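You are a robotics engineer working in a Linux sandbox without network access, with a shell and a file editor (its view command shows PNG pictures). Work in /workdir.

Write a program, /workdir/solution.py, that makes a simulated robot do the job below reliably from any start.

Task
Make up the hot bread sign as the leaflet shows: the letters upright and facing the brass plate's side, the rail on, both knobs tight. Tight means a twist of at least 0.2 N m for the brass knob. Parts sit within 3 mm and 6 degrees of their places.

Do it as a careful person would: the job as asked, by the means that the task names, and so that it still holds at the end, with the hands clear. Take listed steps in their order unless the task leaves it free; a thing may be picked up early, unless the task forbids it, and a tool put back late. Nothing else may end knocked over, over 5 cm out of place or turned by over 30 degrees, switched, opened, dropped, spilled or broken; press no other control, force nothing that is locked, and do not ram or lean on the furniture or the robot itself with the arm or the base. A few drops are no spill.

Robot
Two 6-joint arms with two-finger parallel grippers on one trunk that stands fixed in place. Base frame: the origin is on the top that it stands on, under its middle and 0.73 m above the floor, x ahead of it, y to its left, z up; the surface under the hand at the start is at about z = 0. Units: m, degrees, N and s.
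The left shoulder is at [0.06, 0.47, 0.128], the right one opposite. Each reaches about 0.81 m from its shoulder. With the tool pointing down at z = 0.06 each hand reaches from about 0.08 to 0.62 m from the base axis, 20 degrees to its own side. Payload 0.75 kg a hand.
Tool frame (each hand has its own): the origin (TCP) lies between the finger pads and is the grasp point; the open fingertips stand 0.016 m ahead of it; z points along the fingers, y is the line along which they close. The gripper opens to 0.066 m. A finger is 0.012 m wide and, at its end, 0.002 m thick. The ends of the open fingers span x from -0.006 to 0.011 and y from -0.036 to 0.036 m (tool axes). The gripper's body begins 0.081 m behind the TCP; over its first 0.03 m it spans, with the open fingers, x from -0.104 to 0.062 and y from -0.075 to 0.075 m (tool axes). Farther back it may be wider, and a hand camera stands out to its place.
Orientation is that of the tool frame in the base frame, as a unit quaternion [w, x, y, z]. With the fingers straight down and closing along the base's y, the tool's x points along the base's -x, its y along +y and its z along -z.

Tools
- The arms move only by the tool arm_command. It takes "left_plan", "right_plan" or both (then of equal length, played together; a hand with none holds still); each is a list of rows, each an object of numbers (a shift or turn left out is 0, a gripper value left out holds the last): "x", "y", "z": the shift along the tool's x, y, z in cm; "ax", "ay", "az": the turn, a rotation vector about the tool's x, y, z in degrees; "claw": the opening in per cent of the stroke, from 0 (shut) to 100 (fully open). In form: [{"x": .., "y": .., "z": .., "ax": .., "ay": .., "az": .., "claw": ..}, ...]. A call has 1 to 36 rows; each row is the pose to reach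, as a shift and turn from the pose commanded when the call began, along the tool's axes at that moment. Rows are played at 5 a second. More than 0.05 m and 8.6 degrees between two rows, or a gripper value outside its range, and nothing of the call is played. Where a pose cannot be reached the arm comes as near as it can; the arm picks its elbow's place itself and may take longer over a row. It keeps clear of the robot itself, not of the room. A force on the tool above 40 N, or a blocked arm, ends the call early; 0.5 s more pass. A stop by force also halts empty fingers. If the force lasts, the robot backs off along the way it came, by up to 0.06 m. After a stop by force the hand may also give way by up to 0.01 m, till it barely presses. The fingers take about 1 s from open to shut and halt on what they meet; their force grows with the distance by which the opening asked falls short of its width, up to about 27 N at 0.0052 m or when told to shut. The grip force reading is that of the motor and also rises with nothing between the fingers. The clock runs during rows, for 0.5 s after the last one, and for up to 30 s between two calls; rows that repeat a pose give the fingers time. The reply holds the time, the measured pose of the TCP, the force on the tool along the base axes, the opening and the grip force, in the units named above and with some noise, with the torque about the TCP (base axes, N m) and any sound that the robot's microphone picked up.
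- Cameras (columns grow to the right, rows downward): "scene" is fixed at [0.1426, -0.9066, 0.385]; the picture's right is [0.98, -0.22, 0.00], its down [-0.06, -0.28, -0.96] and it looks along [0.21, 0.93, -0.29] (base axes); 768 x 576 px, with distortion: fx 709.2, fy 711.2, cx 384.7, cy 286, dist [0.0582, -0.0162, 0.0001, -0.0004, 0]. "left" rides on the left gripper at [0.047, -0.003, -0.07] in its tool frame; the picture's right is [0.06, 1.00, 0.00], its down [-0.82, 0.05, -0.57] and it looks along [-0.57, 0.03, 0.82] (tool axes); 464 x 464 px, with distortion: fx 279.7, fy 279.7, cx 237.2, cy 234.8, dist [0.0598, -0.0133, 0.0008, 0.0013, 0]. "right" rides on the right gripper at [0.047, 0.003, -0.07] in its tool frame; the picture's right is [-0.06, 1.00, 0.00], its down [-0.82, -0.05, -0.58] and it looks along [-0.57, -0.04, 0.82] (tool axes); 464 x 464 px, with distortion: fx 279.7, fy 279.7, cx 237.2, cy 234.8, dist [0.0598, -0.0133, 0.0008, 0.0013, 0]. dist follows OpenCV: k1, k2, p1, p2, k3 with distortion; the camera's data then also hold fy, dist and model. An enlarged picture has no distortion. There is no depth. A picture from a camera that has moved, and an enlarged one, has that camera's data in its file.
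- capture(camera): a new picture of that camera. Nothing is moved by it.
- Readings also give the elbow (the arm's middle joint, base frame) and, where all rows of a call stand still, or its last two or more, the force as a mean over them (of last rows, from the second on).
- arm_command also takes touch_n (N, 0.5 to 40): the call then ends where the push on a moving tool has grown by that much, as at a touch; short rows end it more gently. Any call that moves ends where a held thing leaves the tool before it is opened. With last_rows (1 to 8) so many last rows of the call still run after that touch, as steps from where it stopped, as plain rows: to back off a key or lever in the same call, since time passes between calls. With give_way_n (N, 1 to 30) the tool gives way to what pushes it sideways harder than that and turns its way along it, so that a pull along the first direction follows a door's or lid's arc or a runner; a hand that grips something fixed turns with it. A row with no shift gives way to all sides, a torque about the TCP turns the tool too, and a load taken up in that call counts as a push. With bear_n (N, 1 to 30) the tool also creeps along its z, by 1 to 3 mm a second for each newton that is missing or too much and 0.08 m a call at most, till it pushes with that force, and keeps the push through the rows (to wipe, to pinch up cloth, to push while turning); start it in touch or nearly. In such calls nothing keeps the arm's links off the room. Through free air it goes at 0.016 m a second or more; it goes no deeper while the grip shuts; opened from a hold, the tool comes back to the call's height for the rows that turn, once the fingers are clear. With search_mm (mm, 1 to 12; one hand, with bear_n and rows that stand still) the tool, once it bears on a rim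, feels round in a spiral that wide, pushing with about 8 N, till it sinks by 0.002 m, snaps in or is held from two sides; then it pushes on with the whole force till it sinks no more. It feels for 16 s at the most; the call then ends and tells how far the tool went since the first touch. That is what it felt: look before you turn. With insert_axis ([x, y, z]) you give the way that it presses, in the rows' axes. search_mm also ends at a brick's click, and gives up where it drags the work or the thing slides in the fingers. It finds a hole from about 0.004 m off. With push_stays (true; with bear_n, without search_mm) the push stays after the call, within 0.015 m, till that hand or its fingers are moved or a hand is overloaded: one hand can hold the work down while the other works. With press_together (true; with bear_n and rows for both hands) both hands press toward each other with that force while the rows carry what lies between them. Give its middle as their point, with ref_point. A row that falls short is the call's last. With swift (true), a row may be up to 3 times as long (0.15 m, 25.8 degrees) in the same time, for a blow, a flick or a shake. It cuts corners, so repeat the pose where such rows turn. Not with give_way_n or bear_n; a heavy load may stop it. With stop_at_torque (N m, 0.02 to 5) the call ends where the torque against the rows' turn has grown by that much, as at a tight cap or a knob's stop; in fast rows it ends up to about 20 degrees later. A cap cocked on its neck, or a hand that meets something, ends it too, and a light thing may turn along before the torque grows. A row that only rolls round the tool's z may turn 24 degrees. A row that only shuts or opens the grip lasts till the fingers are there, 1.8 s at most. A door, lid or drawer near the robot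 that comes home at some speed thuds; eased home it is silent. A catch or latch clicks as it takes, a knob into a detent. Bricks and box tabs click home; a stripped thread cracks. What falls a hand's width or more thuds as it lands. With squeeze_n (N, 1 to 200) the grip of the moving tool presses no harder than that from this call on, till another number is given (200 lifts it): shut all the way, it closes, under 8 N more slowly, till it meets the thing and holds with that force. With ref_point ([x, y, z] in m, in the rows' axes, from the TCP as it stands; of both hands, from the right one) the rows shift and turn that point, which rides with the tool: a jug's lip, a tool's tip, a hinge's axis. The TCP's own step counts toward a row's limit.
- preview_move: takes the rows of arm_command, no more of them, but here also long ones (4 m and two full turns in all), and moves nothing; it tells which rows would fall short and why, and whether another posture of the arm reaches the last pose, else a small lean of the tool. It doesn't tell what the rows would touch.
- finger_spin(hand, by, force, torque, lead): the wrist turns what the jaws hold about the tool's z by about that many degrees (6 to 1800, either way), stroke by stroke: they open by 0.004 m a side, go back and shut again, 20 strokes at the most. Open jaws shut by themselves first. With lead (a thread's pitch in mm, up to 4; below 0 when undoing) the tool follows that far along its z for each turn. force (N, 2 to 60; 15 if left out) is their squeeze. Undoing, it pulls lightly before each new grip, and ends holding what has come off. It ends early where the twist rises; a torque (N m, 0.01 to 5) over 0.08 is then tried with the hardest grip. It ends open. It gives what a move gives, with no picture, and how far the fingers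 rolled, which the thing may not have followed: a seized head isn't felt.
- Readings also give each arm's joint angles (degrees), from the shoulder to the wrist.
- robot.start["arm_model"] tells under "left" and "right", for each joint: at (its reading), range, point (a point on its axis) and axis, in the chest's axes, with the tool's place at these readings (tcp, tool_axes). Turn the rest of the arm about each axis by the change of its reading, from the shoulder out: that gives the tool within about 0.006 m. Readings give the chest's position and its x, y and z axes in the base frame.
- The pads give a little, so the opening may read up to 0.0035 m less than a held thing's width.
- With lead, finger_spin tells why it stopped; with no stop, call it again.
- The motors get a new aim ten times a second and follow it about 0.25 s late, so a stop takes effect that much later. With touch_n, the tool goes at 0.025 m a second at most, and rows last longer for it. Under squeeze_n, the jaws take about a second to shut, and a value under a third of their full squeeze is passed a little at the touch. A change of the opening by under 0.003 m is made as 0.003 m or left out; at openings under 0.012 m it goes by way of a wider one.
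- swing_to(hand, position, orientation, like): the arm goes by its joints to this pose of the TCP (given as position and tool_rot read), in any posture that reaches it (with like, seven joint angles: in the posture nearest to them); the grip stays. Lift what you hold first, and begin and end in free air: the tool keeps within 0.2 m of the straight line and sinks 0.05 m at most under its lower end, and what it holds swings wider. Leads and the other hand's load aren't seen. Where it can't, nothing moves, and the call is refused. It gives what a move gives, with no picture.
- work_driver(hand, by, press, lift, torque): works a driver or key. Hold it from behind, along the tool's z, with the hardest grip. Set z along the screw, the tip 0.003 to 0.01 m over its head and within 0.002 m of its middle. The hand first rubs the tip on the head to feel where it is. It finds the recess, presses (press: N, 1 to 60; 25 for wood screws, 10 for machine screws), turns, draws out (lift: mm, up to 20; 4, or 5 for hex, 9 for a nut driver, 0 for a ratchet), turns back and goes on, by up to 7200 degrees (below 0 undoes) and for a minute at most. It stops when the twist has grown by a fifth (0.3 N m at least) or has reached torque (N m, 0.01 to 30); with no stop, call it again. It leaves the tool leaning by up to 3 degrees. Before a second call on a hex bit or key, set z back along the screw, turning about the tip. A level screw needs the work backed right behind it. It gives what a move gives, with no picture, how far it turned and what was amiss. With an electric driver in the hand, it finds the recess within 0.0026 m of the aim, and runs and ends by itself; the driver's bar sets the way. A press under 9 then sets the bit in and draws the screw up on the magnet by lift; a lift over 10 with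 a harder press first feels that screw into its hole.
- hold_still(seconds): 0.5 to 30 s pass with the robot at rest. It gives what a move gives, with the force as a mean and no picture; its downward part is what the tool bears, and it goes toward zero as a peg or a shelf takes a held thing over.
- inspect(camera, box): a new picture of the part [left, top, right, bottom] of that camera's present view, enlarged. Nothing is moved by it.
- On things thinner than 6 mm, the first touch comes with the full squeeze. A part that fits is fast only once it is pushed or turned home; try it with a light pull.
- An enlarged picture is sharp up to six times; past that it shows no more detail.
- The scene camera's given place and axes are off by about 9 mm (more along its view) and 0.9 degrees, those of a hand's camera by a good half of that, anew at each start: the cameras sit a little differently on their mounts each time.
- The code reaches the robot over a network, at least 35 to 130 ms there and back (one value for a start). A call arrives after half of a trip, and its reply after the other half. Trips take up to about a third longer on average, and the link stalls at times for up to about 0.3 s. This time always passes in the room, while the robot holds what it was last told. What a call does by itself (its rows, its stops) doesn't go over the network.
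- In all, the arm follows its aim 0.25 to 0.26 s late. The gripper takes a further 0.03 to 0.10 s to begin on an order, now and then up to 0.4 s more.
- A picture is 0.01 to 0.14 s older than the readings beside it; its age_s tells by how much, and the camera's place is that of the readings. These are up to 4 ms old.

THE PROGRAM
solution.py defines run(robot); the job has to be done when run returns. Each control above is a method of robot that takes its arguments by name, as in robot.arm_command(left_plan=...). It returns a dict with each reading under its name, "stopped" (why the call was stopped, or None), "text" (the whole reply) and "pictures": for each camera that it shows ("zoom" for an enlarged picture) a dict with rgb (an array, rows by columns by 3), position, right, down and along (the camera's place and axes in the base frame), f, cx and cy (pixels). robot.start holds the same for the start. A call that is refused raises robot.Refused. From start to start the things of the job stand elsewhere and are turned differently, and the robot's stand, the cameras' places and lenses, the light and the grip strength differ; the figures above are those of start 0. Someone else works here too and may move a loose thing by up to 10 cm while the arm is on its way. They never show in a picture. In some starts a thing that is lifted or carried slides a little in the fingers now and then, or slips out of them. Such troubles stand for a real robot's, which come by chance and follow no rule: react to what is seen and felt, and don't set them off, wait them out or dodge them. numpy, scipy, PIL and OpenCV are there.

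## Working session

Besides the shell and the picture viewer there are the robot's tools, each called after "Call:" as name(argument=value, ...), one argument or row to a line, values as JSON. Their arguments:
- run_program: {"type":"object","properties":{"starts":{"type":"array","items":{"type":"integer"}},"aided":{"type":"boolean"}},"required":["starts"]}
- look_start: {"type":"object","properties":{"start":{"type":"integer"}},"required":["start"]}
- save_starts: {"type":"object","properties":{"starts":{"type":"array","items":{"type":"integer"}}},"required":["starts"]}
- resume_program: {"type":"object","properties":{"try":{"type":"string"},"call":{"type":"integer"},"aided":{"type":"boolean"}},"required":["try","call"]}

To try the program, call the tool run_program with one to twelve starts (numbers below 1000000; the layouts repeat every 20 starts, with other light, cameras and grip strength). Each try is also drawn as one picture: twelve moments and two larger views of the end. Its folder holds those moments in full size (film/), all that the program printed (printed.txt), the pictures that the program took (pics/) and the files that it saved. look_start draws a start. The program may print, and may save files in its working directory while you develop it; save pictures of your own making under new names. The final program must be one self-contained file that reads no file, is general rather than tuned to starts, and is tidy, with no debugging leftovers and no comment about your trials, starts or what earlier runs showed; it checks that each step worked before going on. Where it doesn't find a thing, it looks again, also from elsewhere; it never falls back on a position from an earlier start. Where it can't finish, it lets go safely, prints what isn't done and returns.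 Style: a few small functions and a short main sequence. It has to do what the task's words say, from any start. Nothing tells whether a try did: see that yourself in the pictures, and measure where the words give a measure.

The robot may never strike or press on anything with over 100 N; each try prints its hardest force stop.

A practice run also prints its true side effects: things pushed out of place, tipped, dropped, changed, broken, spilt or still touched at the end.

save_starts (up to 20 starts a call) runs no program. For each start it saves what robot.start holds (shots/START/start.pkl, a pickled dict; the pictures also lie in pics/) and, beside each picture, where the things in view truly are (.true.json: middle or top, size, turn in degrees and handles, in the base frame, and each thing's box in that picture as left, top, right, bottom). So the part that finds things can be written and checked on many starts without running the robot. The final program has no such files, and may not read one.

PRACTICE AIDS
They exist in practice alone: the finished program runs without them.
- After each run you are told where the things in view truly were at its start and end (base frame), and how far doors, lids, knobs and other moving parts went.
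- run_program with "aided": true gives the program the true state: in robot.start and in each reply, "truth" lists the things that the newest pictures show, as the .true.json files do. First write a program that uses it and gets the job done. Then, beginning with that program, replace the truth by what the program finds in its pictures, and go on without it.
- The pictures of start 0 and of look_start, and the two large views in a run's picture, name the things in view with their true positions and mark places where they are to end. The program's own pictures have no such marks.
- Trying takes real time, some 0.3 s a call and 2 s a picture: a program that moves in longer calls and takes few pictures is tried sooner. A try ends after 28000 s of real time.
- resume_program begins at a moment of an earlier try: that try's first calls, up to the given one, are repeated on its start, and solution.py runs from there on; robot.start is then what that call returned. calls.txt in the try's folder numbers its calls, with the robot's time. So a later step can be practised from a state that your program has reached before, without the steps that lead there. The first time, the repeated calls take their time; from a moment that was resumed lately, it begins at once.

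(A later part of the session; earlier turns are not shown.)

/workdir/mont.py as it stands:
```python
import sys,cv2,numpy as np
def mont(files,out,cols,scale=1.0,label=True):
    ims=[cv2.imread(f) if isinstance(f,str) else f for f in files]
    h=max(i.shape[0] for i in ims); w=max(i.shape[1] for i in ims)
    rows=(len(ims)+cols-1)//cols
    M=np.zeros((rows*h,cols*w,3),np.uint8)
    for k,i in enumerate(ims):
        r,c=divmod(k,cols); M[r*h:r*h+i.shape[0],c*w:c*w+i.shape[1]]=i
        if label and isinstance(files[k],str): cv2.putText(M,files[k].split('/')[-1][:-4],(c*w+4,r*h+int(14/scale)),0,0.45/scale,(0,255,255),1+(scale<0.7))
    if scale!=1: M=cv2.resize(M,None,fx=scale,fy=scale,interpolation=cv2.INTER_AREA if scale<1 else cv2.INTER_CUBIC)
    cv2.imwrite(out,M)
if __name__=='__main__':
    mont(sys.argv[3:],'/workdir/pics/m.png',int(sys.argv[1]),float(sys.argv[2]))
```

Call:
run_program(
  starts=[100,101,102,103,104,105,106,107,108,109,111,112],
  aided=true,
)

```text
start 100: the program crashed; ended at 270 s after 168 calls; force stops 2, the hardest at 40 N; side effects: hs a tilde is still touched; picture: runs/018_start100/film.png
truly, at the start (base frame, m): sign base middle [0.291, 0.0, 0.048], turned -84.0 degrees; letter e tile middle [0.231, 0.373, 0.035], turned -67.0 degrees; letter q tile middle [0.249, 0.33, 0.035], turned -67.0 degrees; letter t tile middle [0.286, 0.396, 0.055], turned -67.0 degrees; letter n tile middle [0.304, 0.354, 0.055], turned -67.0 degrees; letter u tile middle [0.227, -0.301, 0.035], turned -85.0 degrees; letter p tile middle [0.231, -0.347, 0.035], turned -85.0 degrees; letter o tile middle [0.287, -0.296, 0.055], turned -85.0 degrees; letter e tile middle [0.29, -0.342, 0.055], turned -85.0 degrees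; accented letter a tile middle [0.294, -0.388, 0.055], turned -85.0 degrees; sign rail middle [0.438, -0.003, 0.026], turned -89.0 degrees; brass knob middle [0.512, 0.215, 0.013], turned -165.0 degrees; brass knob middle [0.52, -0.387, 0.013], turned -123.0 degrees; rail rest middle [0.438, -0.003, 0.009], turned -89.0 degrees; letter r tile middle [0.234, -0.393, 0.035], turned -85.0 degrees; letter block middle [0.261, -0.345, 0.018], turned -85.0 degrees
truly, at the end (base frame, m): sign base middle [0.291, 0.0, 0.048], turned -84.0 degrees; letter e tile middle [0.231, 0.373, 0.035], turned -67.0 degrees; letter q tile middle [0.249, 0.33, 0.035], turned -67.0 degrees; letter t tile middle [0.286, 0.396, 0.055], turned -67.0 degrees; letter n tile middle [0.304, 0.354, 0.055], turned -67.0 degrees; letter u tile middle [0.227, -0.301, 0.035], turned -85.0 degrees; letter p tile middle [0.276, 0.154, 0.045], turned -84.0 degrees; letter o tile middle [0.287, -0.296, 0.055], turned -85.0 degrees; letter e tile middle [0.291, -0.342, 0.055], turned -85.0 degrees; accented letter a tile middle [0.294, 0.111, 0.111], turned -85.0 degrees; sign rail middle [0.438, -0.003, 0.026], turned -89.0 degrees; brass knob middle [0.512, 0.215, 0.013], turned -165.0 degrees; letter a tile middle [0.267, 0.288, 0.035], turned -67.0 degrees; letter f tile middle [0.322, 0.312, 0.055], turned -67.0 degrees; rail rest middle [0.438, -0.003, 0.009], turned -89.0 degrees; letter block middle [0.277, 0.342, 0.018], turned -67.0 degrees
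the arm fell short: stopped in row 3 (right hand): the force on the tool passed its limit at 40 N (the readings are from after the stop); the commanded pose is now the measured one
Not done: the arm fell short: stopped in row 3 (right hand): the force on the tool passed its limit at 40 N (the readings are from after the stop); the commanded pose is now the measured one
Traceback (most recent call last):
  File "solution.py", line 1456, in run
    try: _run(DEV['robot'])
         ~~~~^^^^^^^^^^^^^^
  File "solution.py", line 1341, in run
    park(world.rig)
    ~~~~^^^^^^^^^^^
  File "solution.py", line 951, in park
    fly(rig, arm, T)
    ~~~^^^^^^^^^^^^^
  File "solution.py", line 943, in fly
    rig.move([arm], raised(arm, arm.tip()), step=25)
    ~~~~~~~~^^^^^^^^^^^^^^^^^^^^^^^^^^^^^^^^^^^^^^^^
  File "solution.py", line 1432, in move
    _move(self, arms, T, step, **k)
    ~~~~~^^^^^^^^^^^^^^^^^^^^^^^^^^
  File "solution.py", line 605, in move
    self.glide(dict.fromkeys(arms, T), step, **options)
    ~~~~~~~~~~^^^^^^^^^^^^^^^^^^^^^^^^^^^^^^^^^^^^^^^^^
  File "solution.py", line 600, in glide
    self.follow({arm: [arm.joints(between(arm.tip(), T, (k + 1) / count)) for k in range(count)]
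    ~~~~~~~~~~~^^^^^^^^^^^^^^^^^^^^^^^^^^^^^^^^^^^^^^^^^^^^^^^^^^^^^^^^^^^^^^^^^^^^^^^^^^^^^^^^^
  File "solution.py", line 1408, in follow
    try: _follow(self, *a, **k)
         ~~~~~~~^^^^^^^^^^^^^^^
  File "solution.py", line 594, in follow
    raise Trouble(f"the arm fell short: {stopped}")
<run_path>.Trouble: the arm fell short: stopped in row 3 (right hand): the force on the tool passed its limit at 40 N (the readings are from after the stop); the commanded pose is now the measured one

start 101: the program crashed; ended at 307 s after 187 calls; force stops 2, the hardest at 40 N; side effects: hs o is still touched; picture: runs/018_start101/film.png
truly, at the start (base frame, m): sign base middle [0.266, 0.045, 0.048], turned -74.0 degrees; letter e tile middle [0.357, 0.423, 0.035], turned -90.0 degrees; letter q tile middle [0.357, 0.377, 0.035], turned -90.0 degrees; letter t tile middle [0.417, 0.423, 0.055], turned -90.0 degrees; letter n tile middle [0.417, 0.377, 0.055], turned -90.0 degrees; letter u tile middle [0.18, -0.256, 0.035], turned -81.0 degrees; letter p tile middle [0.187, -0.302, 0.035], turned -81.0 degrees; letter o tile middle [0.239, -0.247, 0.055], turned -81.0 degrees; letter e tile middle [0.246, -0.293, 0.055], turned -81.0 degrees; accented letter a tile middle [0.253, -0.338, 0.055], turned -81.0 degrees; sign rail middle [0.436, 0.031, 0.026], turned -99.0 degrees; brass knob middle [0.181, 0.416, 0.013], turned 164.0 degrees; brass knob middle [0.512, -0.254, 0.013], turned -27.0 degrees; rail rest middle [0.436, 0.031, 0.009], turned -99.0 degrees; letter block middle [0.217, -0.297, 0.018], turned -81.0 degrees; letter r tile middle [0.194, -0.347, 0.035], turned -81.0 degrees
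truly, at the end (base frame, m): sign base middle [0.266, 0.045, 0.048], turned -74.0 degrees; letter e tile middle [0.357, 0.423, 0.035], turned -90.0 degrees; letter q tile middle [0.357, 0.377, 0.035], turned -90.0 degrees; letter t tile middle [0.417, 0.423, 0.055], turned -90.0 degrees; letter n tile middle [0.417, 0.377, 0.055], turned -90.0 degrees; letter u tile middle [0.181, -0.256, 0.035], turned -81.0 degrees; letter p tile middle [0.222, 0.193, 0.045], turned -74.0 degrees; letter o tile middle [0.25, 0.114, 0.117], turned -73.0 degrees; letter e tile middle [0.248, -0.292, 0.055], turned -81.0 degrees; accented letter a tile middle [0.232, 0.158, 0.045], turned -73.0 degrees; sign rail middle [0.436, 0.031, 0.026], turned -99.0 degrees; brass knob middle [0.181, 0.416, 0.013], turned 164.0 degrees; brass knob middle [0.512, -0.254, 0.013], turned -27.0 degrees; rail rest middle [0.436, 0.031, 0.009], turned -99.0 degrees; letter a tile middle [0.357, 0.331, 0.035], turned -90.0 degrees; letter f tile middle [0.417, 0.331, 0.055], turned -90.0 degrees
the arm fell short: stopped in row 4 (right hand): the force on the tool passed its limit at 40 N (the readings are from after the stop); the commanded pose is now the measured one
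Not done: the arm fell short: stopped in row 4 (right hand): the force on the tool passed its limit at 40 N (the readings are from after the stop); the commanded pose is now the measured one
Traceback (most recent call last):
  File "solution.py", line 1456, in run
    try: _run(DEV['robot'])
         ~~~~^^^^^^^^^^^^^^
  File "solution.py", line 1341, in run
    park(world.rig)
    ~~~~^^^^^^^^^^^
  File "solution.py", line 951, in park
    fly(rig, arm, T)
    ~~~^^^^^^^^^^^^^
  File "solution.py", line 943, in fly
    rig.move([arm], raised(arm, arm.tip()), step=25)
    ~~~~~~~~^^^^^^^^^^^^^^^^^^^^^^^^^^^^^^^^^^^^^^^^
  File "solution.py", line 1432, in move
    _move(self, arms, T, step, **k)
    ~~~~~^^^^^^^^^^^^^^^^^^^^^^^^^^
  File "solution.py", line 605, in move
    self.glide(dict.fromkeys(arms, T), step, **options)
    ~~~~~~~~~~^^^^^^^^^^^^^^^^^^^^^^^^^^^^^^^^^^^^^^^^^
  File "solution.py", line 600, in glide
    self.follow({arm: [arm.joints(between(arm.tip(), T, (k + 1) / count)) for k in range(count)]
    ~~~~~~~~~~~^^^^^^^^^^^^^^^^^^^^^^^^^^^^^^^^^^^^^^^^^^^^^^^^^^^^^^^^^^^^^^^^^^^^^^^^^^^^^^^^^
  File "solution.py", line 1408, in follow
    try: _follow(self, *a, **k)
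         ~~~~~~~^^^^^^^^^^^^^^^
  File "solution.py", line 594, in follow
    raise Trouble(f"the arm fell short: {stopped}")
<run_path>.Trouble: the arm fell short: stopped in row 3 (right hand): the force on the tool passed its limit at 40 N (the readings are from after the stop); the commanded pose is now the measured one

start 102: the program ran to its end; ended at 764 s after 604 calls; force stops 0; side effects: none; picture: runs/018_start102/film.png
truly, at the start (base frame, m): sign base middle [0.25, 0.021, 0.048], turned 73.0 degrees; letter e tile middle [0.307, 0.442, 0.035], turned -79.0 degrees; letter q tile middle [0.316, 0.397, 0.035], turned -79.0 degrees; letter t tile middle [0.366, 0.453, 0.055], turned -79.0 degrees; letter n tile middle [0.375, 0.408, 0.055], turned -79.0 degrees; letter u tile middle [0.376, -0.314, 0.035], turned -53.0 degrees; letter p tile middle [0.403, -0.351, 0.035], turned -53.0 degrees; letter o tile middle [0.424, -0.279, 0.055], turned -53.0 degrees; letter e tile middle [0.451, -0.316, 0.055], turned -53.0 degrees; accented letter a tile middle [0.479, -0.353, 0.055], turned -53.0 degrees; sign rail middle [0.417, 0.07, 0.026], turned -88.0 degrees; brass knob middle [0.185, -0.422, 0.013], turned 96.0 degrees; letter block middle [0.346, 0.402, 0.018], turned -79.0 degrees; letter f tile middle [0.383, 0.363, 0.055], turned -79.0 degrees; letter r tile middle [0.431, -0.388, 0.035], turned -53.0 degrees; letter block middle [0.428, -0.333, 0.018], turned -53.0 degrees
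truly, at the end (base frame, m): sign base middle [0.25, 0.021, 0.048], turned 73.0 degrees; letter e tile middle [0.265, 0.066, 0.045], turned 74.0 degrees; letter q tile middle [0.244, -0.003, 0.045], turned 73.0 degrees; letter t tile middle [0.286, 0.135, 0.045], turned 73.0 degrees; letter n tile middle [0.275, 0.101, 0.045], turned 73.0 degrees; letter u tile middle [0.254, 0.032, 0.045], turned 73.0 degrees; letter p tile middle [0.206, -0.127, 0.045], turned 73.0 degrees; letter o tile middle [0.227, -0.059, 0.045], turned 73.0 degrees; letter e tile middle [0.296, 0.17, 0.045], turned 73.0 degrees; accented letter a tile middle [0.216, -0.093, 0.045], turned 73.0 degrees; sign rail middle [0.251, 0.022, 0.078], turned -107.0 degrees; brass knob middle [0.185, -0.422, 0.013], turned 96.0 degrees; letter f tile middle [0.385, 0.363, 0.055], turned -80.0 degrees; letter a tile middle [0.326, 0.352, 0.035], turned -80.0 degrees; letter block middle [0.347, 0.403, 0.018], turned -80.0 degrees; letter r tile middle [0.432, -0.387, 0.035], turned -54.0 degrees
the arm fell short: None
a call was refused: it found no way there; nothing moved
the arm fell short: None
the arm fell short: None
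the arm fell short: None
the arm fell short: None
the arm fell short: None
the arm fell short: None
Not done: the knob is not in its place

start 103: the program crashed; ended at 625 s after 453 calls; force stops 0; side effects: hs rail is still touched; hs rail does not stay where it was left; picture: runs/018_start103/film.png
truly, at the start (base frame, m): sign base middle [0.232, 0.102, 0.048], turned -92.0 degrees; letter e tile middle [0.238, 0.479, 0.035], turned -93.0 degrees; letter q tile middle [0.235, 0.433, 0.035], turned -93.0 degrees; letter t tile middle [0.298, 0.476, 0.055], turned -93.0 degrees; letter n tile middle [0.295, 0.43, 0.055], turned -93.0 degrees; letter u tile middle [0.188, -0.16, 0.035], turned -99.0 degrees; letter p tile middle [0.181, -0.206, 0.035], turned -99.0 degrees; letter o tile middle [0.247, -0.17, 0.055], turned -99.0 degrees; letter e tile middle [0.24, -0.216, 0.055], turned -99.0 degrees; accented letter a tile middle [0.232, -0.261, 0.055], turned -99.0 degrees; sign rail middle [0.379, 0.06, 0.026], turned -80.0 degrees; brass knob middle [0.402, 0.536, 0.013], turned -167.0 degrees; brass knob middle [0.381, -0.205, 0.013], turned 154.0 degrees; letter block middle [0.211, -0.211, 0.018], turned -99.0 degrees; rail rest middle [0.379, 0.06, 0.009], turned -80.0 degrees; letter r tile middle [0.173, -0.251, 0.035], turned -99.0 degrees
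truly, at the end (base frame, m): sign base middle [0.232, 0.102, 0.048], turned -92.0 degrees; letter e tile middle [0.226, -0.053, 0.045], turned -92.0 degrees; letter q tile middle [0.233, 0.128, 0.045], turned -92.0 degrees; letter t tile middle [0.227, -0.017, 0.045], turned -92.0 degrees; letter n tile middle [0.229, 0.02, 0.045], turned -92.0 degrees; letter u tile middle [0.231, 0.092, 0.045], turned -92.0 degrees; letter p tile middle [0.238, 0.257, 0.045], turned -92.0 degrees; letter o tile middle [0.235, 0.185, 0.045], turned -93.0 degrees; letter e tile middle [0.23, 0.056, 0.045], turned -92.0 degrees; accented letter a tile middle [0.237, 0.221, 0.045], turned -92.0 degrees; sign rail middle [0.238, 0.125, 0.147], turned -92.0 degrees; brass knob middle [0.402, 0.536, 0.013], turned -167.0 degrees; brass knob middle [0.381, -0.205, 0.013], turned 154.0 degrees; letter block middle [0.211, -0.211, 0.018], turned -100.0 degrees; letter r tile middle [0.173, -0.251, 0.035], turned -100.0 degrees; letter f tile middle [0.294, 0.384, 0.055], turned -93.0 degrees
the base is no longer where it was
Not done: the base is no longer where it was
Traceback (most recent call last):
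  File "solution.py", line 1456, in run
    try: _run(DEV['robot'])
         ~~~~^^^^^^^^^^^^^^
  File "solution.py", line 1341, in run
    park(world.rig)
    ~~~~^^^^^^^^^^^
  File "solution.py", line 951, in park
    fly(rig, arm, T)
    ~~~^^^^^^^^^^^^^
  File "solution.py", line 944, in fly
    rig.sweep(arm, raised(arm, T), **options)
    ~~~~~~~~~^^^^^^^^^^^^^^^^^^^^^^^^^^^^^^^^
  File "solution.py", line 621, in sweep
    self.follow({arm: [inverse(arm.side, P) for P in path[1:]]}, **options)
    ~~~~~~~~~~~^^^^^^^^^^^^^^^^^^^^^^^^^^^^^^^^^^^^^^^^^^^^^^^^^^^^^^^^^^^^
  File "solution.py", line 1408, in follow
    try: _follow(self, *a, **k)
         ~~~~~~~^^^^^^^^^^^^^^^
  File "solution.py", line 594, in follow
    raise Trouble(f"the arm fell short: {stopped}")
<run_path>.Trouble: the arm fell short: stopped in row 8 (left hand): the held thing left the tool; the commanded pose is now the measured one

start 104: the program ran to its end; ended at 569 s after 436 calls; force stops 0; side effects: hs e r is still touched; picture: runs/018_start104/film.png
truly, at the start (base frame, m): sign base middle [0.232, -0.029, 0.048], turned 73.0 degrees; letter e tile middle [0.285, 0.371, 0.035], turned -71.0 degrees; letter q tile middle [0.3, 0.328, 0.035], turned -71.0 degrees; letter t tile middle [0.342, 0.391, 0.055], turned -71.0 degrees; letter n tile middle [0.357, 0.348, 0.055], turned -71.0 degrees; letter u tile middle [0.248, -0.339, 0.035], turned -58.0 degrees; letter p tile middle [0.273, -0.378, 0.035], turned -58.0 degrees; letter o tile middle [0.299, -0.307, 0.055], turned -58.0 degrees; letter e tile middle [0.324, -0.346, 0.055], turned -58.0 degrees; accented letter a tile middle [0.348, -0.385, 0.055], turned -58.0 degrees; sign rail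 middle [0.421, 0.022, 0.026], turned -89.0 degrees; brass knob middle [0.498, -0.085, 0.013], turned -80.0 degrees; brass knob middle [0.54, -0.297, 0.013], turned -136.0 degrees; rail rest middle [0.421, 0.022, 0.009], turned -89.0 degrees; letter a tile middle [0.316, 0.285, 0.035], turned -71.0 degrees; letter f tile middle [0.372, 0.304, 0.055], turned -71.0 degrees
truly, at the end (base frame, m): sign base middle [0.232, -0.029, 0.048], turned 73.0 degrees; letter e tile middle [0.247, 0.015, 0.045], turned 73.0 degrees; letter q tile middle [0.225, -0.053, 0.045], turned 73.0 degrees; letter t tile middle [0.268, 0.084, 0.045], turned 73.0 degrees; letter n tile middle [0.257, 0.05, 0.045], turned 73.0 degrees; letter u tile middle [0.236, -0.019, 0.045], turned 72.0 degrees; letter p tile middle [0.188, -0.177, 0.045], turned 73.0 degrees; letter o tile middle [0.208, -0.108, 0.045], turned 73.0 degrees; letter e tile middle [0.253, -0.495, 0.282], turned 0.0 degrees; accented letter a tile middle [0.198, -0.143, 0.045], turned 73.0 degrees; sign rail middle [0.421, 0.022, 0.026], turned -89.0 degrees; brass knob middle [0.498, -0.085, 0.013], turned -80.0 degrees; brass knob middle [0.54, -0.297, 0.013], turned -136.0 degrees; letter r tile middle [0.299, -0.416, 0.035], turned -58.0 degrees; letter block middle [0.301, -0.361, 0.018], turned -58.0 degrees; letter f tile middle [0.373, 0.304, 0.055], turned -71.0 degrees
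the base is no longer where it was
Not done: the base is no longer where it was

start 105: the program crashed; ended at 760 s after 516 calls; force stops 1, the hardest at 41 N; side effects: hs rail is still touched; picture: runs/018_start105/film.png
truly, at the start (base frame, m): sign base middle [0.302, -0.02, 0.048], turned -88.0 degrees; letter e tile middle [0.307, 0.395, 0.035], turned -87.0 degrees; letter q tile middle [0.309, 0.349, 0.035], turned -87.0 degrees; letter t tile middle [0.367, 0.398, 0.055], turned -87.0 degrees; letter n tile middle [0.369, 0.352, 0.055], turned -87.0 degrees; letter u tile middle [0.326, -0.305, 0.035], turned -88.0 degrees; letter p tile middle [0.327, -0.351, 0.035], turned -88.0 degrees; letter o tile middle [0.386, -0.302, 0.055], turned -88.0 degrees; letter e tile middle [0.387, -0.348, 0.055], turned -88.0 degrees; accented letter a tile middle [0.389, -0.394, 0.055], turned -88.0 degrees; sign rail middle [0.403, 0.016, 0.026], turned -95.0 degrees; brass knob middle [0.463, 0.296, 0.013], turned 24.0 degrees; brass knob middle [0.177, -0.189, 0.013], turned -74.0 degrees; rail rest middle [0.422, 0.028, 0.009], turned -86.0 degrees; letter f tile middle [0.372, 0.306, 0.055], turned -87.0 degrees; letter a tile middle [0.312, 0.303, 0.035], turned -87.0 degrees
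truly, at the end (base frame, m): sign base middle [0.302, -0.02, 0.048], turned -89.0 degrees; letter e tile middle [0.304, -0.174, 0.045], turned -89.0 degrees; letter t tile middle [0.304, -0.139, 0.045], turned -89.0 degrees; letter n tile middle [0.303, -0.103, 0.045], turned -89.0 degrees; letter u tile middle [0.302, -0.031, 0.045], turned -88.0 degrees; letter p tile middle [0.299, 0.135, 0.045], turned -89.0 degrees; letter o tile middle [0.3, 0.063, 0.045], turned -89.0 degrees; letter e tile middle [0.303, -0.066, 0.045], turned -89.0 degrees; accented letter a tile middle [0.299, 0.099, 0.045], turned -89.0 degrees; sign rail middle [0.305, -0.007, 0.109], turned -90.0 degrees; brass knob middle [0.463, 0.296, 0.013], turned 24.0 degrees; brass knob middle [0.177, -0.189, 0.013], turned -74.0 degrees; letter f tile middle [0.373, 0.306, 0.055], turned -87.0 degrees; letter a tile middle [0.313, 0.303, 0.035], turned -87.0 degrees; letter block middle [0.341, 0.35, 0.018], turned -87.0 degrees; letter block middle [0.359, -0.35, 0.018], turned -88.0 degrees
the arm fell short: stopped in row 3 (right hand): the force on the tool passed its limit at 41 N (the readings are from after the stop); the commanded pose is now the measured one
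Not done: the arm fell short: stopped in row 3 (right hand): the force on the tool passed its limit at 41 N (the readings are from after the stop); the commanded pose is now the measured one
Traceback (most recent call last):
  File "solution.py", line 1456, in run
    try: _run(DEV['robot'])
         ~~~~^^^^^^^^^^^^^^
  File "solution.py", line 1341, in run
    park(world.rig)
    ~~~~^^^^^^^^^^^
  File "solution.py", line 951, in park
    fly(rig, arm, T)
    ~~~^^^^^^^^^^^^^
  File "solution.py", line 944, in fly
    rig.sweep(arm, raised(arm, T), **options)
    ~~~~~~~~~^^^^^^^^^^^^^^^^^^^^^^^^^^^^^^^^
  File "solution.py", line 621, in sweep
    self.follow({arm: [inverse(arm.side, P) for P in path[1:]]}, **options)
    ~~~~~~~~~~~^^^^^^^^^^^^^^^^^^^^^^^^^^^^^^^^^^^^^^^^^^^^^^^^^^^^^^^^^^^^
  File "solution.py", line 1408, in follow
    try: _follow(self, *a, **k)
         ~~~~~~~^^^^^^^^^^^^^^^
  File "solution.py", line 594, in follow
    raise Trouble(f"the arm fell short: {stopped}")
<run_path>.Trouble: the arm fell short: stopped in row 5 (left hand): the held thing left the tool; the commanded pose is now the measured one

start 106: the program ran to its end; ended at 780 s after 590 calls; force stops 0; side effects: hs knob1 is still touched; picture: runs/018_start106/film.png
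truly, at the start (base frame, m): sign base middle [0.331, -0.004, 0.048], turned -91.0 degrees; letter e tile middle [0.213, 0.376, 0.035], turned -74.0 degrees; letter q tile middle [0.226, 0.332, 0.035], turned -74.0 degrees; letter t tile middle [0.271, 0.393, 0.055], turned -74.0 degrees; letter n tile middle [0.284, 0.349, 0.055], turned -74.0 degrees; letter u tile middle [0.22, -0.342, 0.035], turned -104.0 degrees; letter p tile middle [0.209, -0.387, 0.035], turned -104.0 degrees; letter o tile middle [0.278, -0.357, 0.055], turned -104.0 degrees; letter e tile middle [0.267, -0.402, 0.055], turned -104.0 degrees; accented letter a tile middle [0.256, -0.446, 0.055], turned -104.0 degrees; sign rail middle [0.429, -0.025, 0.026], turned -87.0 degrees; brass knob middle [0.143, -0.003, 0.013], turned -7.0 degrees; brass knob middle [0.45, -0.362, 0.013], turned -107.0 degrees; rail rest middle [0.429, -0.025, 0.009], turned -87.0 degrees; letter block middle [0.238, -0.394, 0.018], turned -104.0 degrees; letter r tile middle [0.198, -0.432, 0.035], turned -104.0 degrees
truly, at the end (base frame, m): sign base middle [0.331, -0.004, 0.048], turned -91.0 degrees; letter e tile middle [0.329, -0.159, 0.045], turned -91.0 degrees; letter q tile middle [0.331, 0.021, 0.045], turned -91.0 degrees; letter t tile middle [0.329, -0.124, 0.045], turned -91.0 degrees; letter n tile middle [0.329, -0.088, 0.045], turned -91.0 degrees; letter u tile middle [0.33, -0.015, 0.045], turned -90.0 degrees; letter p tile middle [0.331, 0.151, 0.045], turned -90.0 degrees; letter o tile middle [0.331, 0.079, 0.045], turned -91.0 degrees; letter e tile middle [0.33, -0.051, 0.045], turned -90.0 degrees; accented letter a tile middle [0.331, 0.114, 0.045], turned -91.0 degrees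; sign rail middle [0.331, -0.005, 0.078], turned -90.0 degrees; brass knob middle [0.143, -0.003, 0.013], turned -7.0 degrees; brass knob middle [0.264, -0.487, 0.29], turned -131.0 degrees; letter r tile middle [0.201, -0.432, 0.035], turned -104.0 degrees; letter block middle [0.242, -0.395, 0.018], turned -104.0 degrees; letter f tile middle [0.297, 0.305, 0.055], turned -72.0 degrees
the base is no longer where it was
Not done: the base is no longer where it was

start 107: the program ran to its end; ended at 1066 s after 871 calls; force stops 0; side effects: hs knob0 is still touched; picture: runs/018_start107/film.png
truly, at the start (base frame, m): sign base middle [0.191, 0.096, 0.048], turned -85.0 degrees; letter e tile middle [0.223, 0.487, 0.035], turned -93.0 degrees; letter q tile middle [0.22, 0.441, 0.035], turned -93.0 degrees; letter t tile middle [0.283, 0.483, 0.055], turned -93.0 degrees; letter n tile middle [0.28, 0.437, 0.055], turned -93.0 degrees; letter u tile middle [0.199, -0.216, 0.035], turned -67.0 degrees; letter p tile middle [0.217, -0.258, 0.035], turned -67.0 degrees; letter o tile middle [0.254, -0.193, 0.055], turned -67.0 degrees; letter e tile middle [0.272, -0.235, 0.055], turned -67.0 degrees; accented letter a tile middle [0.29, -0.277, 0.055], turned -67.0 degrees; sign rail middle [0.311, 0.1, 0.026], turned -85.0 degrees; brass knob middle [0.516, 0.432, 0.013], turned 16.0 degrees; brass knob middle [0.454, -0.234, 0.013], turned 153.0 degrees; rail rest middle [0.311, 0.1, 0.009], turned -85.0 degrees; leaflet middle [0.571, 0.117, 0.133], turned -78.0 degrees; letter block middle [0.245, -0.246, 0.018], turned -67.0 degrees
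truly, at the end (base frame, m): sign base middle [0.191, 0.095, 0.048], turned -85.0 degrees; letter e tile middle [0.202, -0.06, 0.045], turned -85.0 degrees; letter q tile middle [0.188, 0.119, 0.045], turned -85.0 degrees; letter t tile middle [0.2, -0.024, 0.045], turned -85.0 degrees; letter n tile middle [0.197, 0.012, 0.045], turned -85.0 degrees; letter u tile middle [0.191, 0.084, 0.045], turned -85.0 degrees; letter p tile middle [0.178, 0.249, 0.045], turned -85.0 degrees; letter o tile middle [0.184, 0.177, 0.045], turned -85.0 degrees; letter e tile middle [0.194, 0.048, 0.045], turned -86.0 degrees; accented letter a tile middle [0.181, 0.213, 0.045], turned -85.0 degrees; sign rail middle [0.19, 0.095, 0.078], turned -85.0 degrees; brass knob middle [0.255, 0.491, 0.294], turned 15.0 degrees; brass knob middle [0.206, -0.096, 0.099], turned 118.0 degrees; letter f tile middle [0.278, 0.391, 0.055], turned -94.0 degrees; letter a tile middle [0.218, 0.395, 0.035], turned -94.0 degrees; letter block middle [0.251, 0.439, 0.018], turned -94.0 degrees
the base is no longer where it was
Not done: the base is no longer where it was

start 108: the program ran to its end; ended at 871 s after 701 calls; force stops 0; side effects: hs knob0 is still touched; picture: runs/018_start108/film.png
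truly, at the start (base frame, m): sign base middle [0.237, 0.119, 0.048], turned -89.0 degrees; letter e tile middle [0.262, 0.52, 0.035], turned -58.0 degrees; letter q tile middle [0.286, 0.481, 0.035], turned -58.0 degrees; letter t tile middle [0.312, 0.552, 0.055], turned -58.0 degrees; letter n tile middle [0.337, 0.513, 0.055], turned -58.0 degrees; letter u tile middle [0.202, -0.217, 0.035], turned -70.0 degrees; letter p tile middle [0.218, -0.26, 0.035], turned -70.0 degrees; letter o tile middle [0.259, -0.197, 0.055], turned -70.0 degrees; letter e tile middle [0.274, -0.24, 0.055], turned -70.0 degrees; accented letter a tile middle [0.29, -0.283, 0.055], turned -70.0 degrees; sign rail middle [0.388, 0.097, 0.026], turned -78.0 degrees; brass knob middle [0.47, 0.432, 0.013], turned 132.0 degrees; brass knob middle [0.475, -0.168, 0.013], turned -105.0 degrees; letter block middle [0.247, -0.25, 0.018], turned -70.0 degrees; rail rest middle [0.376, 0.112, 0.009], turned -97.0 degrees; letter r tile middle [0.234, -0.304, 0.035], turned -70.0 degrees
truly, at the end (base frame, m): sign base middle [0.237, 0.118, 0.048], turned -89.0 degrees; letter e tile middle [0.237, -0.037, 0.045], turned -90.0 degrees; letter q tile middle [0.236, 0.143, 0.045], turned -89.0 degrees; letter t tile middle [0.237, -0.001, 0.045], turned -89.0 degrees; letter n tile middle [0.237, 0.035, 0.045], turned -90.0 degrees; letter u tile middle [0.236, 0.108, 0.045], turned -90.0 degrees; letter o tile middle [0.235, 0.201, 0.045], turned -89.0 degrees; letter e tile middle [0.237, 0.071, 0.045], turned -90.0 degrees; accented letter a tile middle [0.235, 0.237, 0.045], turned -90.0 degrees; sign rail middle [0.236, 0.118, 0.078], turned -90.0 degrees; brass knob middle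 [0.264, 0.484, 0.294], turned 131.0 degrees; brass knob middle [0.238, -0.074, 0.098], turned -83.0 degrees; letter f tile middle [0.361, 0.474, 0.055], turned -57.0 degrees; letter a tile middle [0.311, 0.442, 0.035], turned -57.0 degrees; letter block middle [0.311, 0.497, 0.018], turned -57.0 degrees; letter r tile middle [0.236, -0.303, 0.035], turned -71.0 degrees
the base is no longer where it was
Not done: the base is no longer where it was

start 109: the program crashed; ended at 772 s after 532 calls; force stops 0; side effects: none; picture: runs/018_start109/film.png
truly, at the start (base frame, m): sign base middle [0.202, -0.068, 0.048], turned -92.0 degrees; letter e tile middle [0.34, 0.402, 0.035], turned -118.0 degrees; letter q tile middle [0.318, 0.361, 0.035], turned -118.0 degrees; letter t tile middle [0.392, 0.373, 0.055], turned -118.0 degrees; letter n tile middle [0.371, 0.333, 0.055], turned -118.0 degrees; letter u tile middle [0.361, -0.306, 0.035], turned -85.0 degrees; letter p tile middle [0.365, -0.352, 0.035], turned -85.0 degrees; letter o tile middle [0.421, -0.301, 0.055], turned -85.0 degrees; letter e tile middle [0.424, -0.347, 0.055], turned -85.0 degrees; accented letter a tile middle [0.428, -0.393, 0.055], turned -85.0 degrees; sign rail middle [0.376, 0.029, 0.026], turned -67.0 degrees; brass knob middle [0.107, 0.297, 0.013], turned 139.0 degrees; brass knob middle [0.4, -0.209, 0.013], turned -95.0 degrees; rail rest middle [0.403, 0.008, 0.009], turned -75.0 degrees; letter r tile middle [0.368, -0.398, 0.035], turned -85.0 degrees; letter block middle [0.395, -0.35, 0.018], turned -85.0 degrees
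truly, at the end (base frame, m): sign base middle [0.265, -0.321, 0.048], turned -84.0 degrees; letter e tile middle [0.28, -0.475, 0.045], turned -84.0 degrees; letter q tile middle [0.261, -0.296, 0.045], turned -84.0 degrees; letter t tile middle [0.276, -0.439, 0.045], turned -84.0 degrees; letter n tile middle [0.273, -0.403, 0.045], turned -84.0 degrees; letter u tile middle [0.265, -0.331, 0.045], turned -84.0 degrees; letter p tile middle [0.248, -0.167, 0.045], turned -84.0 degrees; letter o tile middle [0.256, -0.238, 0.045], turned -84.0 degrees; letter e tile middle [0.269, -0.368, 0.045], turned -84.0 degrees; accented letter a tile middle [0.252, -0.202, 0.045], turned -84.0 degrees; sign rail middle [0.265, -0.321, 0.078], turned -84.0 degrees; brass knob middle [0.107, 0.297, 0.013], turned 139.0 degrees; brass knob middle [0.285, -0.512, 0.102], turned -5.0 degrees; letter r tile middle [0.37, -0.398, 0.035], turned -86.0 degrees; letter block middle [0.397, -0.349, 0.018], turned -86.0 degrees; letter a tile middle [0.297, 0.32, 0.035], turned -118.0 degrees
the fingers do not hold the part
the base is no longer where it was
Not done: the base is no longer where it was
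Traceback (most recent call last):
  File "solution.py", line 1456, in run
    try: _run(DEV['robot'])
         ~~~~^^^^^^^^^^^^^^
  File "solution.py", line 1341, in run
    park(world.rig)
    ~~~~^^^^^^^^^^^
  File "solution.py", line 951, in park
    fly(rig, arm, T)
    ~~~^^^^^^^^^^^^^
  File "solution.py", line 944, in fly
    rig.sweep(arm, raised(arm, T), **options)
    ~~~~~~~~~^^^^^^^^^^^^^^^^^^^^^^^^^^^^^^^^
  File "solution.py", line 621, in sweep
    self.follow({arm: [inverse(arm.side, P) for P in path[1:]]}, **options)
    ~~~~~~~~~~~^^^^^^^^^^^^^^^^^^^^^^^^^^^^^^^^^^^^^^^^^^^^^^^^^^^^^^^^^^^^
  File "solution.py", line 1408, in follow
    try: _follow(self, *a, **k)
         ~~~~~~~^^^^^^^^^^^^^^^
  File "solution.py", line 594, in follow
    raise Trouble(f"the arm fell short: {stopped}")
<run_path>.Trouble: the arm fell short: stopped in row 17 (right hand): the held thing left the tool; the commanded pose is now the measured one

start 111: the program crashed; ended at 819 s after 601 calls; force stops 0; side effects: hs rail is still touched; picture: runs/018_start111/film.png
truly, at the start (base frame, m): sign base middle [0.227, 0.121, 0.048], turned -87.0 degrees; letter e tile middle [0.215, 0.541, 0.035], turned -79.0 degrees; letter q tile middle [0.224, 0.496, 0.035], turned -79.0 degrees; letter t tile middle [0.274, 0.553, 0.055], turned -79.0 degrees; letter n tile middle [0.283, 0.507, 0.055], turned -79.0 degrees; letter u tile middle [0.194, -0.157, 0.035], turned -100.0 degrees; letter p tile middle [0.186, -0.202, 0.035], turned -100.0 degrees; letter o tile middle [0.253, -0.167, 0.055], turned -100.0 degrees; letter e tile middle [0.245, -0.212, 0.055], turned -100.0 degrees; accented letter a tile middle [0.237, -0.258, 0.055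], turned -100.0 degrees; sign rail middle [0.351, 0.103, 0.026], turned 94.0 degrees; brass knob middle [0.001, 0.143, 0.013], turned -117.0 degrees; brass knob middle [0.357, -0.248, 0.013], turned 91.0 degrees; letter block middle [0.216, -0.207, 0.018], turned -100.0 degrees; leaflet middle [0.54, 0.02, 0.133], turned -96.0 degrees; rail rest middle [0.358, 0.122, 0.009], turned -86.0 degrees
truly, at the end (base frame, m): sign base middle [0.228, 0.121, 0.048], turned -87.0 degrees; letter e tile middle [0.234, -0.034, 0.045], turned -87.0 degrees; letter q tile middle [0.226, 0.146, 0.045], turned -87.0 degrees; letter t tile middle [0.233, 0.002, 0.045], turned -87.0 degrees; letter n tile middle [0.231, 0.038, 0.045], turned -87.0 degrees; letter u tile middle [0.228, 0.11, 0.045], turned -87.0 degrees; letter p tile middle [0.22, 0.276, 0.045], turned -87.0 degrees; letter o tile middle [0.223, 0.204, 0.045], turned -87.0 degrees; letter e tile middle [0.23, 0.074, 0.045], turned -88.0 degrees; accented letter a tile middle [0.221, 0.24, 0.045], turned -87.0 degrees; sign rail middle [0.23, 0.13, 0.111], turned 93.0 degrees; brass knob middle [0.001, 0.143, 0.013], turned -117.0 degrees; brass knob middle [0.357, -0.248, 0.013], turned 91.0 degrees; letter block middle [0.218, -0.207, 0.018], turned -100.0 degrees; letter f tile middle [0.292, 0.462, 0.055], turned -79.0 degrees; letter r tile middle [0.18, -0.247, 0.035], turned -100.0 degrees
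the rail does not go in
Not done: the rail does not go in
Traceback (most recent call last):
  File "solution.py", line 1456, in run
    try: _run(DEV['robot'])
         ~~~~^^^^^^^^^^^^^^
  File "solution.py", line 1341, in run
    park(world.rig)
    ~~~~^^^^^^^^^^^
  File "solution.py", line 951, in park
    fly(rig, arm, T)
    ~~~^^^^^^^^^^^^^
  File "solution.py", line 944, in fly
    rig.sweep(arm, raised(arm, T), **options)
    ~~~~~~~~~^^^^^^^^^^^^^^^^^^^^^^^^^^^^^^^^
  File "solution.py", line 621, in sweep
    self.follow({arm: [inverse(arm.side, P) for P in path[1:]]}, **options)
    ~~~~~~~~~~~^^^^^^^^^^^^^^^^^^^^^^^^^^^^^^^^^^^^^^^^^^^^^^^^^^^^^^^^^^^^
  File "solution.py", line 1408, in follow
    try: _follow(self, *a, **k)
         ~~~~~~~^^^^^^^^^^^^^^^
  File "solution.py", line 594, in follow
    raise Trouble(f"the arm fell short: {stopped}")
<run_path>.Trouble: the arm fell short: stopped in row 6 (left hand): the held thing left the tool; the commanded pose is now the measured one

start 112: the program ran to its end; ended at 324 s after 196 calls; force stops 1, the hardest at 40 N; side effects: hs o is still touched; picture: runs/018_start112/film.png
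truly, at the start (base frame, m): sign base middle [0.276, -0.008, 0.048], turned -89.0 degrees; letter e tile middle [0.204, 0.417, 0.035], turned -74.0 degrees; letter q tile middle [0.217, 0.373, 0.035], turned -74.0 degrees; letter t tile middle [0.262, 0.434, 0.055], turned -74.0 degrees; letter n tile middle [0.274, 0.389, 0.055], turned -74.0 degrees; letter u tile middle [0.21, -0.319, 0.035], turned -88.0 degrees; letter p tile middle [0.212, -0.365, 0.035], turned -88.0 degrees; letter o tile middle [0.27, -0.317, 0.055], turned -88.0 degrees; letter e tile middle [0.272, -0.363, 0.055], turned -88.0 degrees; accented letter a tile middle [0.274, -0.409, 0.055], turned -88.0 degrees; sign rail middle [0.172, -0.028, 0.008], turned 88.0 degrees; brass knob middle [0.357, 0.268, 0.013], turned -25.0 degrees; brass knob middle [0.495, -0.268, 0.013], turned -13.0 degrees; rail rest middle [0.38, 0.02, 0.009], turned -90.0 degrees; leaflet middle [0.532, 0.033, 0.133], turned -91.0 degrees; letter block middle [0.243, -0.364, 0.018], turned -88.0 degrees
truly, at the end (base frame, m): sign base middle [0.276, -0.008, 0.048], turned -89.0 degrees; letter e tile middle [0.204, 0.417, 0.035], turned -74.0 degrees; letter q tile middle [0.217, 0.373, 0.035], turned -74.0 degrees; letter t tile middle [0.262, 0.434, 0.055], turned -74.0 degrees; letter n tile middle [0.274, 0.389, 0.055], turned -74.0 degrees; letter u tile middle [0.211, -0.319, 0.035], turned -87.0 degrees; letter p tile middle [0.274, 0.147, 0.045], turned -89.0 degrees; letter o tile middle [0.254, -0.497, 0.279], turned 179.0 degrees; letter e tile middle [0.273, -0.362, 0.055], turned -87.0 degrees; accented letter a tile middle [0.275, 0.112, 0.045], turned -89.0 degrees; sign rail middle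 [0.172, -0.028, 0.008], turned 88.0 degrees; brass knob middle [0.357, 0.268, 0.013], turned -25.0 degrees; brass knob middle [0.495, -0.268, 0.013], turned -13.0 degrees; letter r tile middle [0.215, -0.411, 0.035], turned -87.0 degrees; letter f tile middle [0.287, 0.345, 0.055], turned -74.0 degrees; letter block middle [0.246, 0.381, 0.018], turned -74.0 degrees
the arm fell short: stopped in row 3 (right hand): the force on the tool passed its limit at 40 N (the readings are from after the stop); the commanded pose is now the measured one
Not done: the arm fell short: stopped in row 3 (right hand): the force on the tool passed its limit at 40 N (the readings are from after the stop); the commanded pose is now the measured one
```

```bash
cd /workdir && for s in 100 112; do echo == $s; tail -16 runs/018_start$s/dev.txt | cut -c1-200 | head -12; done; for s in 103 104 106 107 108; do echo == $s; grep -B3 "no longer" runs/018_start$s/dev.txt | cut -c1-180; done; grep -c MISSES runs/018_*/dev.txt | tr '\n' ' '; grep -h END runs/018_*/dev.txt | tr '\n' ' '
```

```text
== 100
148 l sees base 0.92/525 d[-0. -0.2 0.2] [-0.1 0. -0.1] -> [293.1 -1.3 0. ] [0.1 0. -83.6]
148 l sees tile 1.00/71 d[-0.3 0. 1.3] [-0.2 -0.1 0. ] -> [-155.3 0. 17.3] [-0.2 -0.1 0. ]
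148 ROUTE tile Ã from [297.9 -389.2 25.9] [0. 0. -84.6] stops 0 to [279.8 117. 16.1] [0.1 0. -83.6] {'right': '[-2.8 0. 51.1] [180. 22. -0.]'} 0.0
152 r sees letter rack 0.92/304 d[-0.2 1.2 0.1] [0.1 0.1 0.1] -> [263.9 -346.3 -0.1] [0. 0. -84.6]
154 r sees letter rack 0.94/275 d[-0.5 0.2 -0.6] [0. 0. 0.] -> [263.9 -346.2 -0.1] [0. 0. -84.6]
156 settle 2 [array([0.39, 0.21, -0.44])]
160 r sees tile 0.94/63 d[-0.6 0.3 1. ] [-0.4 0.5 -0. ] -> [20.1 -0.3 45.6] [179.6 21.5 0. ]
164 r sees base 0.87/139 d[-0.8 -0.1 0. ] [-0.2 0. -0.2] -> [293.3 -0.7 0. ] [0.1 0. -83.8]
164 r sees tile 0.94/63 d[0. 0. 0.1] [0. 0.2 0. ] -> [20.1 -0.3 45.5] [179.6 21.3 0. ]
165 REPLY {'stopped': 'stopped in row 3 (right hand): the force on the tool passed its limit at 40 N (the readings are from after the stop); the commanded pose is now the measured one', 'stops so far'
166 REPLY {'stops so far': '1, the hardest at 40 N'}
166 TROUBLE the arm fell short: stopped in row 3 (right hand): the force on the tool passed its limit at 40 N (the readings are from after the stop); the commanded pose is now the measured one
== 112
174 let go at [-120. 0. 17.2] [0.2 0.5 -0.3] [(0.0081, [7.0, 19.2, 12.8])]
177 r sees base 0.81/238 0.80/238 d[0. -0.4 0.1] [-0.2 -0. 0. ] -> [276.8 -3.8 0.1] [0. 0. -89.]
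177 r sees tile 0.88/58 d[-0.3 0.6 3. ] [0.6 0.1 0.3] -> [-119.3 0.6 19. ] [0.6 0.1 0.3]
177 ROUTE tile O from [271.3 -313. 26. ] [0. -0. -87.2] stops 0 to [275.4 79.2 16.2] [0. 0. -89.] {'right': '[-2.9 0. 50.6] [180. 12. -0.]'} 0.0
180 r sees letter rack 0.86/181 d[0.8 1.3 0.1] [0.1 -0.1 0.2] -> [243.7 -360.5 0. ] [0. -0. -87.2]
182 r sees letter rack 0.90/200 d[0.2 0.7 0.3] [0.1 0. 0.2] -> [243.7 -360.4 0. ] [0. -0. -87.2]
184 settle 2 [array([0.38, 0.79, -0.18])]
188 r sees tile 0.84/57 0.89/63 d[-0.8 -0.1 0.7] [-0.9 0.6 -0. ] -> [11.7 0.1 48.7] [179.2 11.4 0. ]
192 r sees base 0.87/116 d[0.1 0.1 0.2] [-0.1 -0. -0.1] -> [276.7 -3.8 0.1] [0. 0. -89.1]
192 r sees tile 0.96/57 d[0. 0. -0.1] [-0.1 0. 0. ] -> [11.7 0.1 48.8] [179.1 11.3 0. ]
193 REPLY {'stopped': 'stopped in row 3 (right hand): the force on the tool passed its limit at 40 N (the readings are from after the stop); the commanded pose is now the measured one', 'stops so far'
194 REPLY {'stops so far': '1, the hardest at 40 N'}
== 103
449 l sees base 0.88/53 d[-0.2 0. -0.3] [0. 0.1 -0. ] -> [222.1 102.8 0. ] [0. 0. -92.1]
449 l sees rail 0.61/106 0.65/103 d[-0.7 -0.6 10. ] [-0. 3.6 0.2] -> [-152.1 0.2 8.3] [179.9 -3. -0. ]
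450 r MISSES base 0.42/164 0.41/164 -> [222.1 102.8 0. ] [0. 0. -92.1]
450 TROUBLE the base is no longer where it was
== 104
430 PUSH [(array([0.63, -0.92, 4.69]), [1.3, 2.0, 9.4])]
433 settle 2 [array([-0.95, -0.07, 1.96])]
434 r MISSES base 0.39/79 0.46/69 -> [232.1 -29.8 0.2] [-0. -0. 72.8]
434 TROUBLE the base is no longer where it was
== 106
585 r sees knob 0.85/36 d[0.2 0. -0.1] [0. -0.1 0. ] -> [-1. 0. 21.6] [-179.9 0.2 -180. ]
587 settle 2 [array([0.28, 0.93, 0.78])]
588 r MISSES base 0.48/140 0.60/140 -> [332.8 -8.1 -0. ] [0.1 0. -91.4]
588 TROUBLE the base is no longer where it was
== 107
861 settle 2 [array([0.11, -0.5 , -0.4 ])]
865 l sees knob 0.68/33 0.80/33 d[-1.2 -0.1 2.4] [-0.1 -0.6 0. ] -> [2.8 -0.1 18.4] [179.9 0.6 180. ]
869 l MISSES base 0.36/255 0.38/255 -> [190.3 93.6 -0.1] [0.1 -0.1 -85.5]
869 TROUBLE the base is no longer where it was
== 108
691 settle 2 [array([0.05, 0.06, -0.47])]
695 l sees knob 0.90/34 d[1. -0. 0.1] [-0. -0.4 -0. ] -> [-0.9 -0. 21.5] [180. 0.4 -180. ]
699 l MISSES base 0.30/287 0.39/287 -> [232.2 119.3 0.2] [-0. 0.1 -88.7]
699 TROUBLE the base is no longer where it was
runs/018_start100/dev.txt:0 runs/018_start101/dev.txt:0 runs/018_start102/dev.txt:2 runs/018_start103/dev.txt:2 runs/018_start104/dev.txt:1 runs/018_start105/dev.txt:10 runs/018_start106/dev.txt:5 runs/018_start107/dev.txt:16 runs/018_start108/dev.txt:2 runs/018_start109/dev.txt:4 runs/018_start111/dev.txt:21 runs/018_start112/dev.txt:1 168 END real 205 cpu 16 187 END real 225 cpu 17 604 END real 643 cpu 38 453 END real 535 cpu 34 436 END real 487 cpu 25 516 END real 753 cpu 46 590 END real 668 cpu 40 871 END real 1041 cpu 50 701 END real 815 cpu 37 532 END real 706 cpu 41 601 END real 805 cpu 43 196 END real 254 cpu 19 
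```

```bash
cd /workdir && r=runs/018_start; python3 mont.py 3 0.65 ${r}103/f449.jpg ${r}103/f450.jpg ${r}104/f434.jpg ${r}106/f588.jpg ${r}107/f869.jpg ${r}108/f699.jpg
```

```text
(no output)
```

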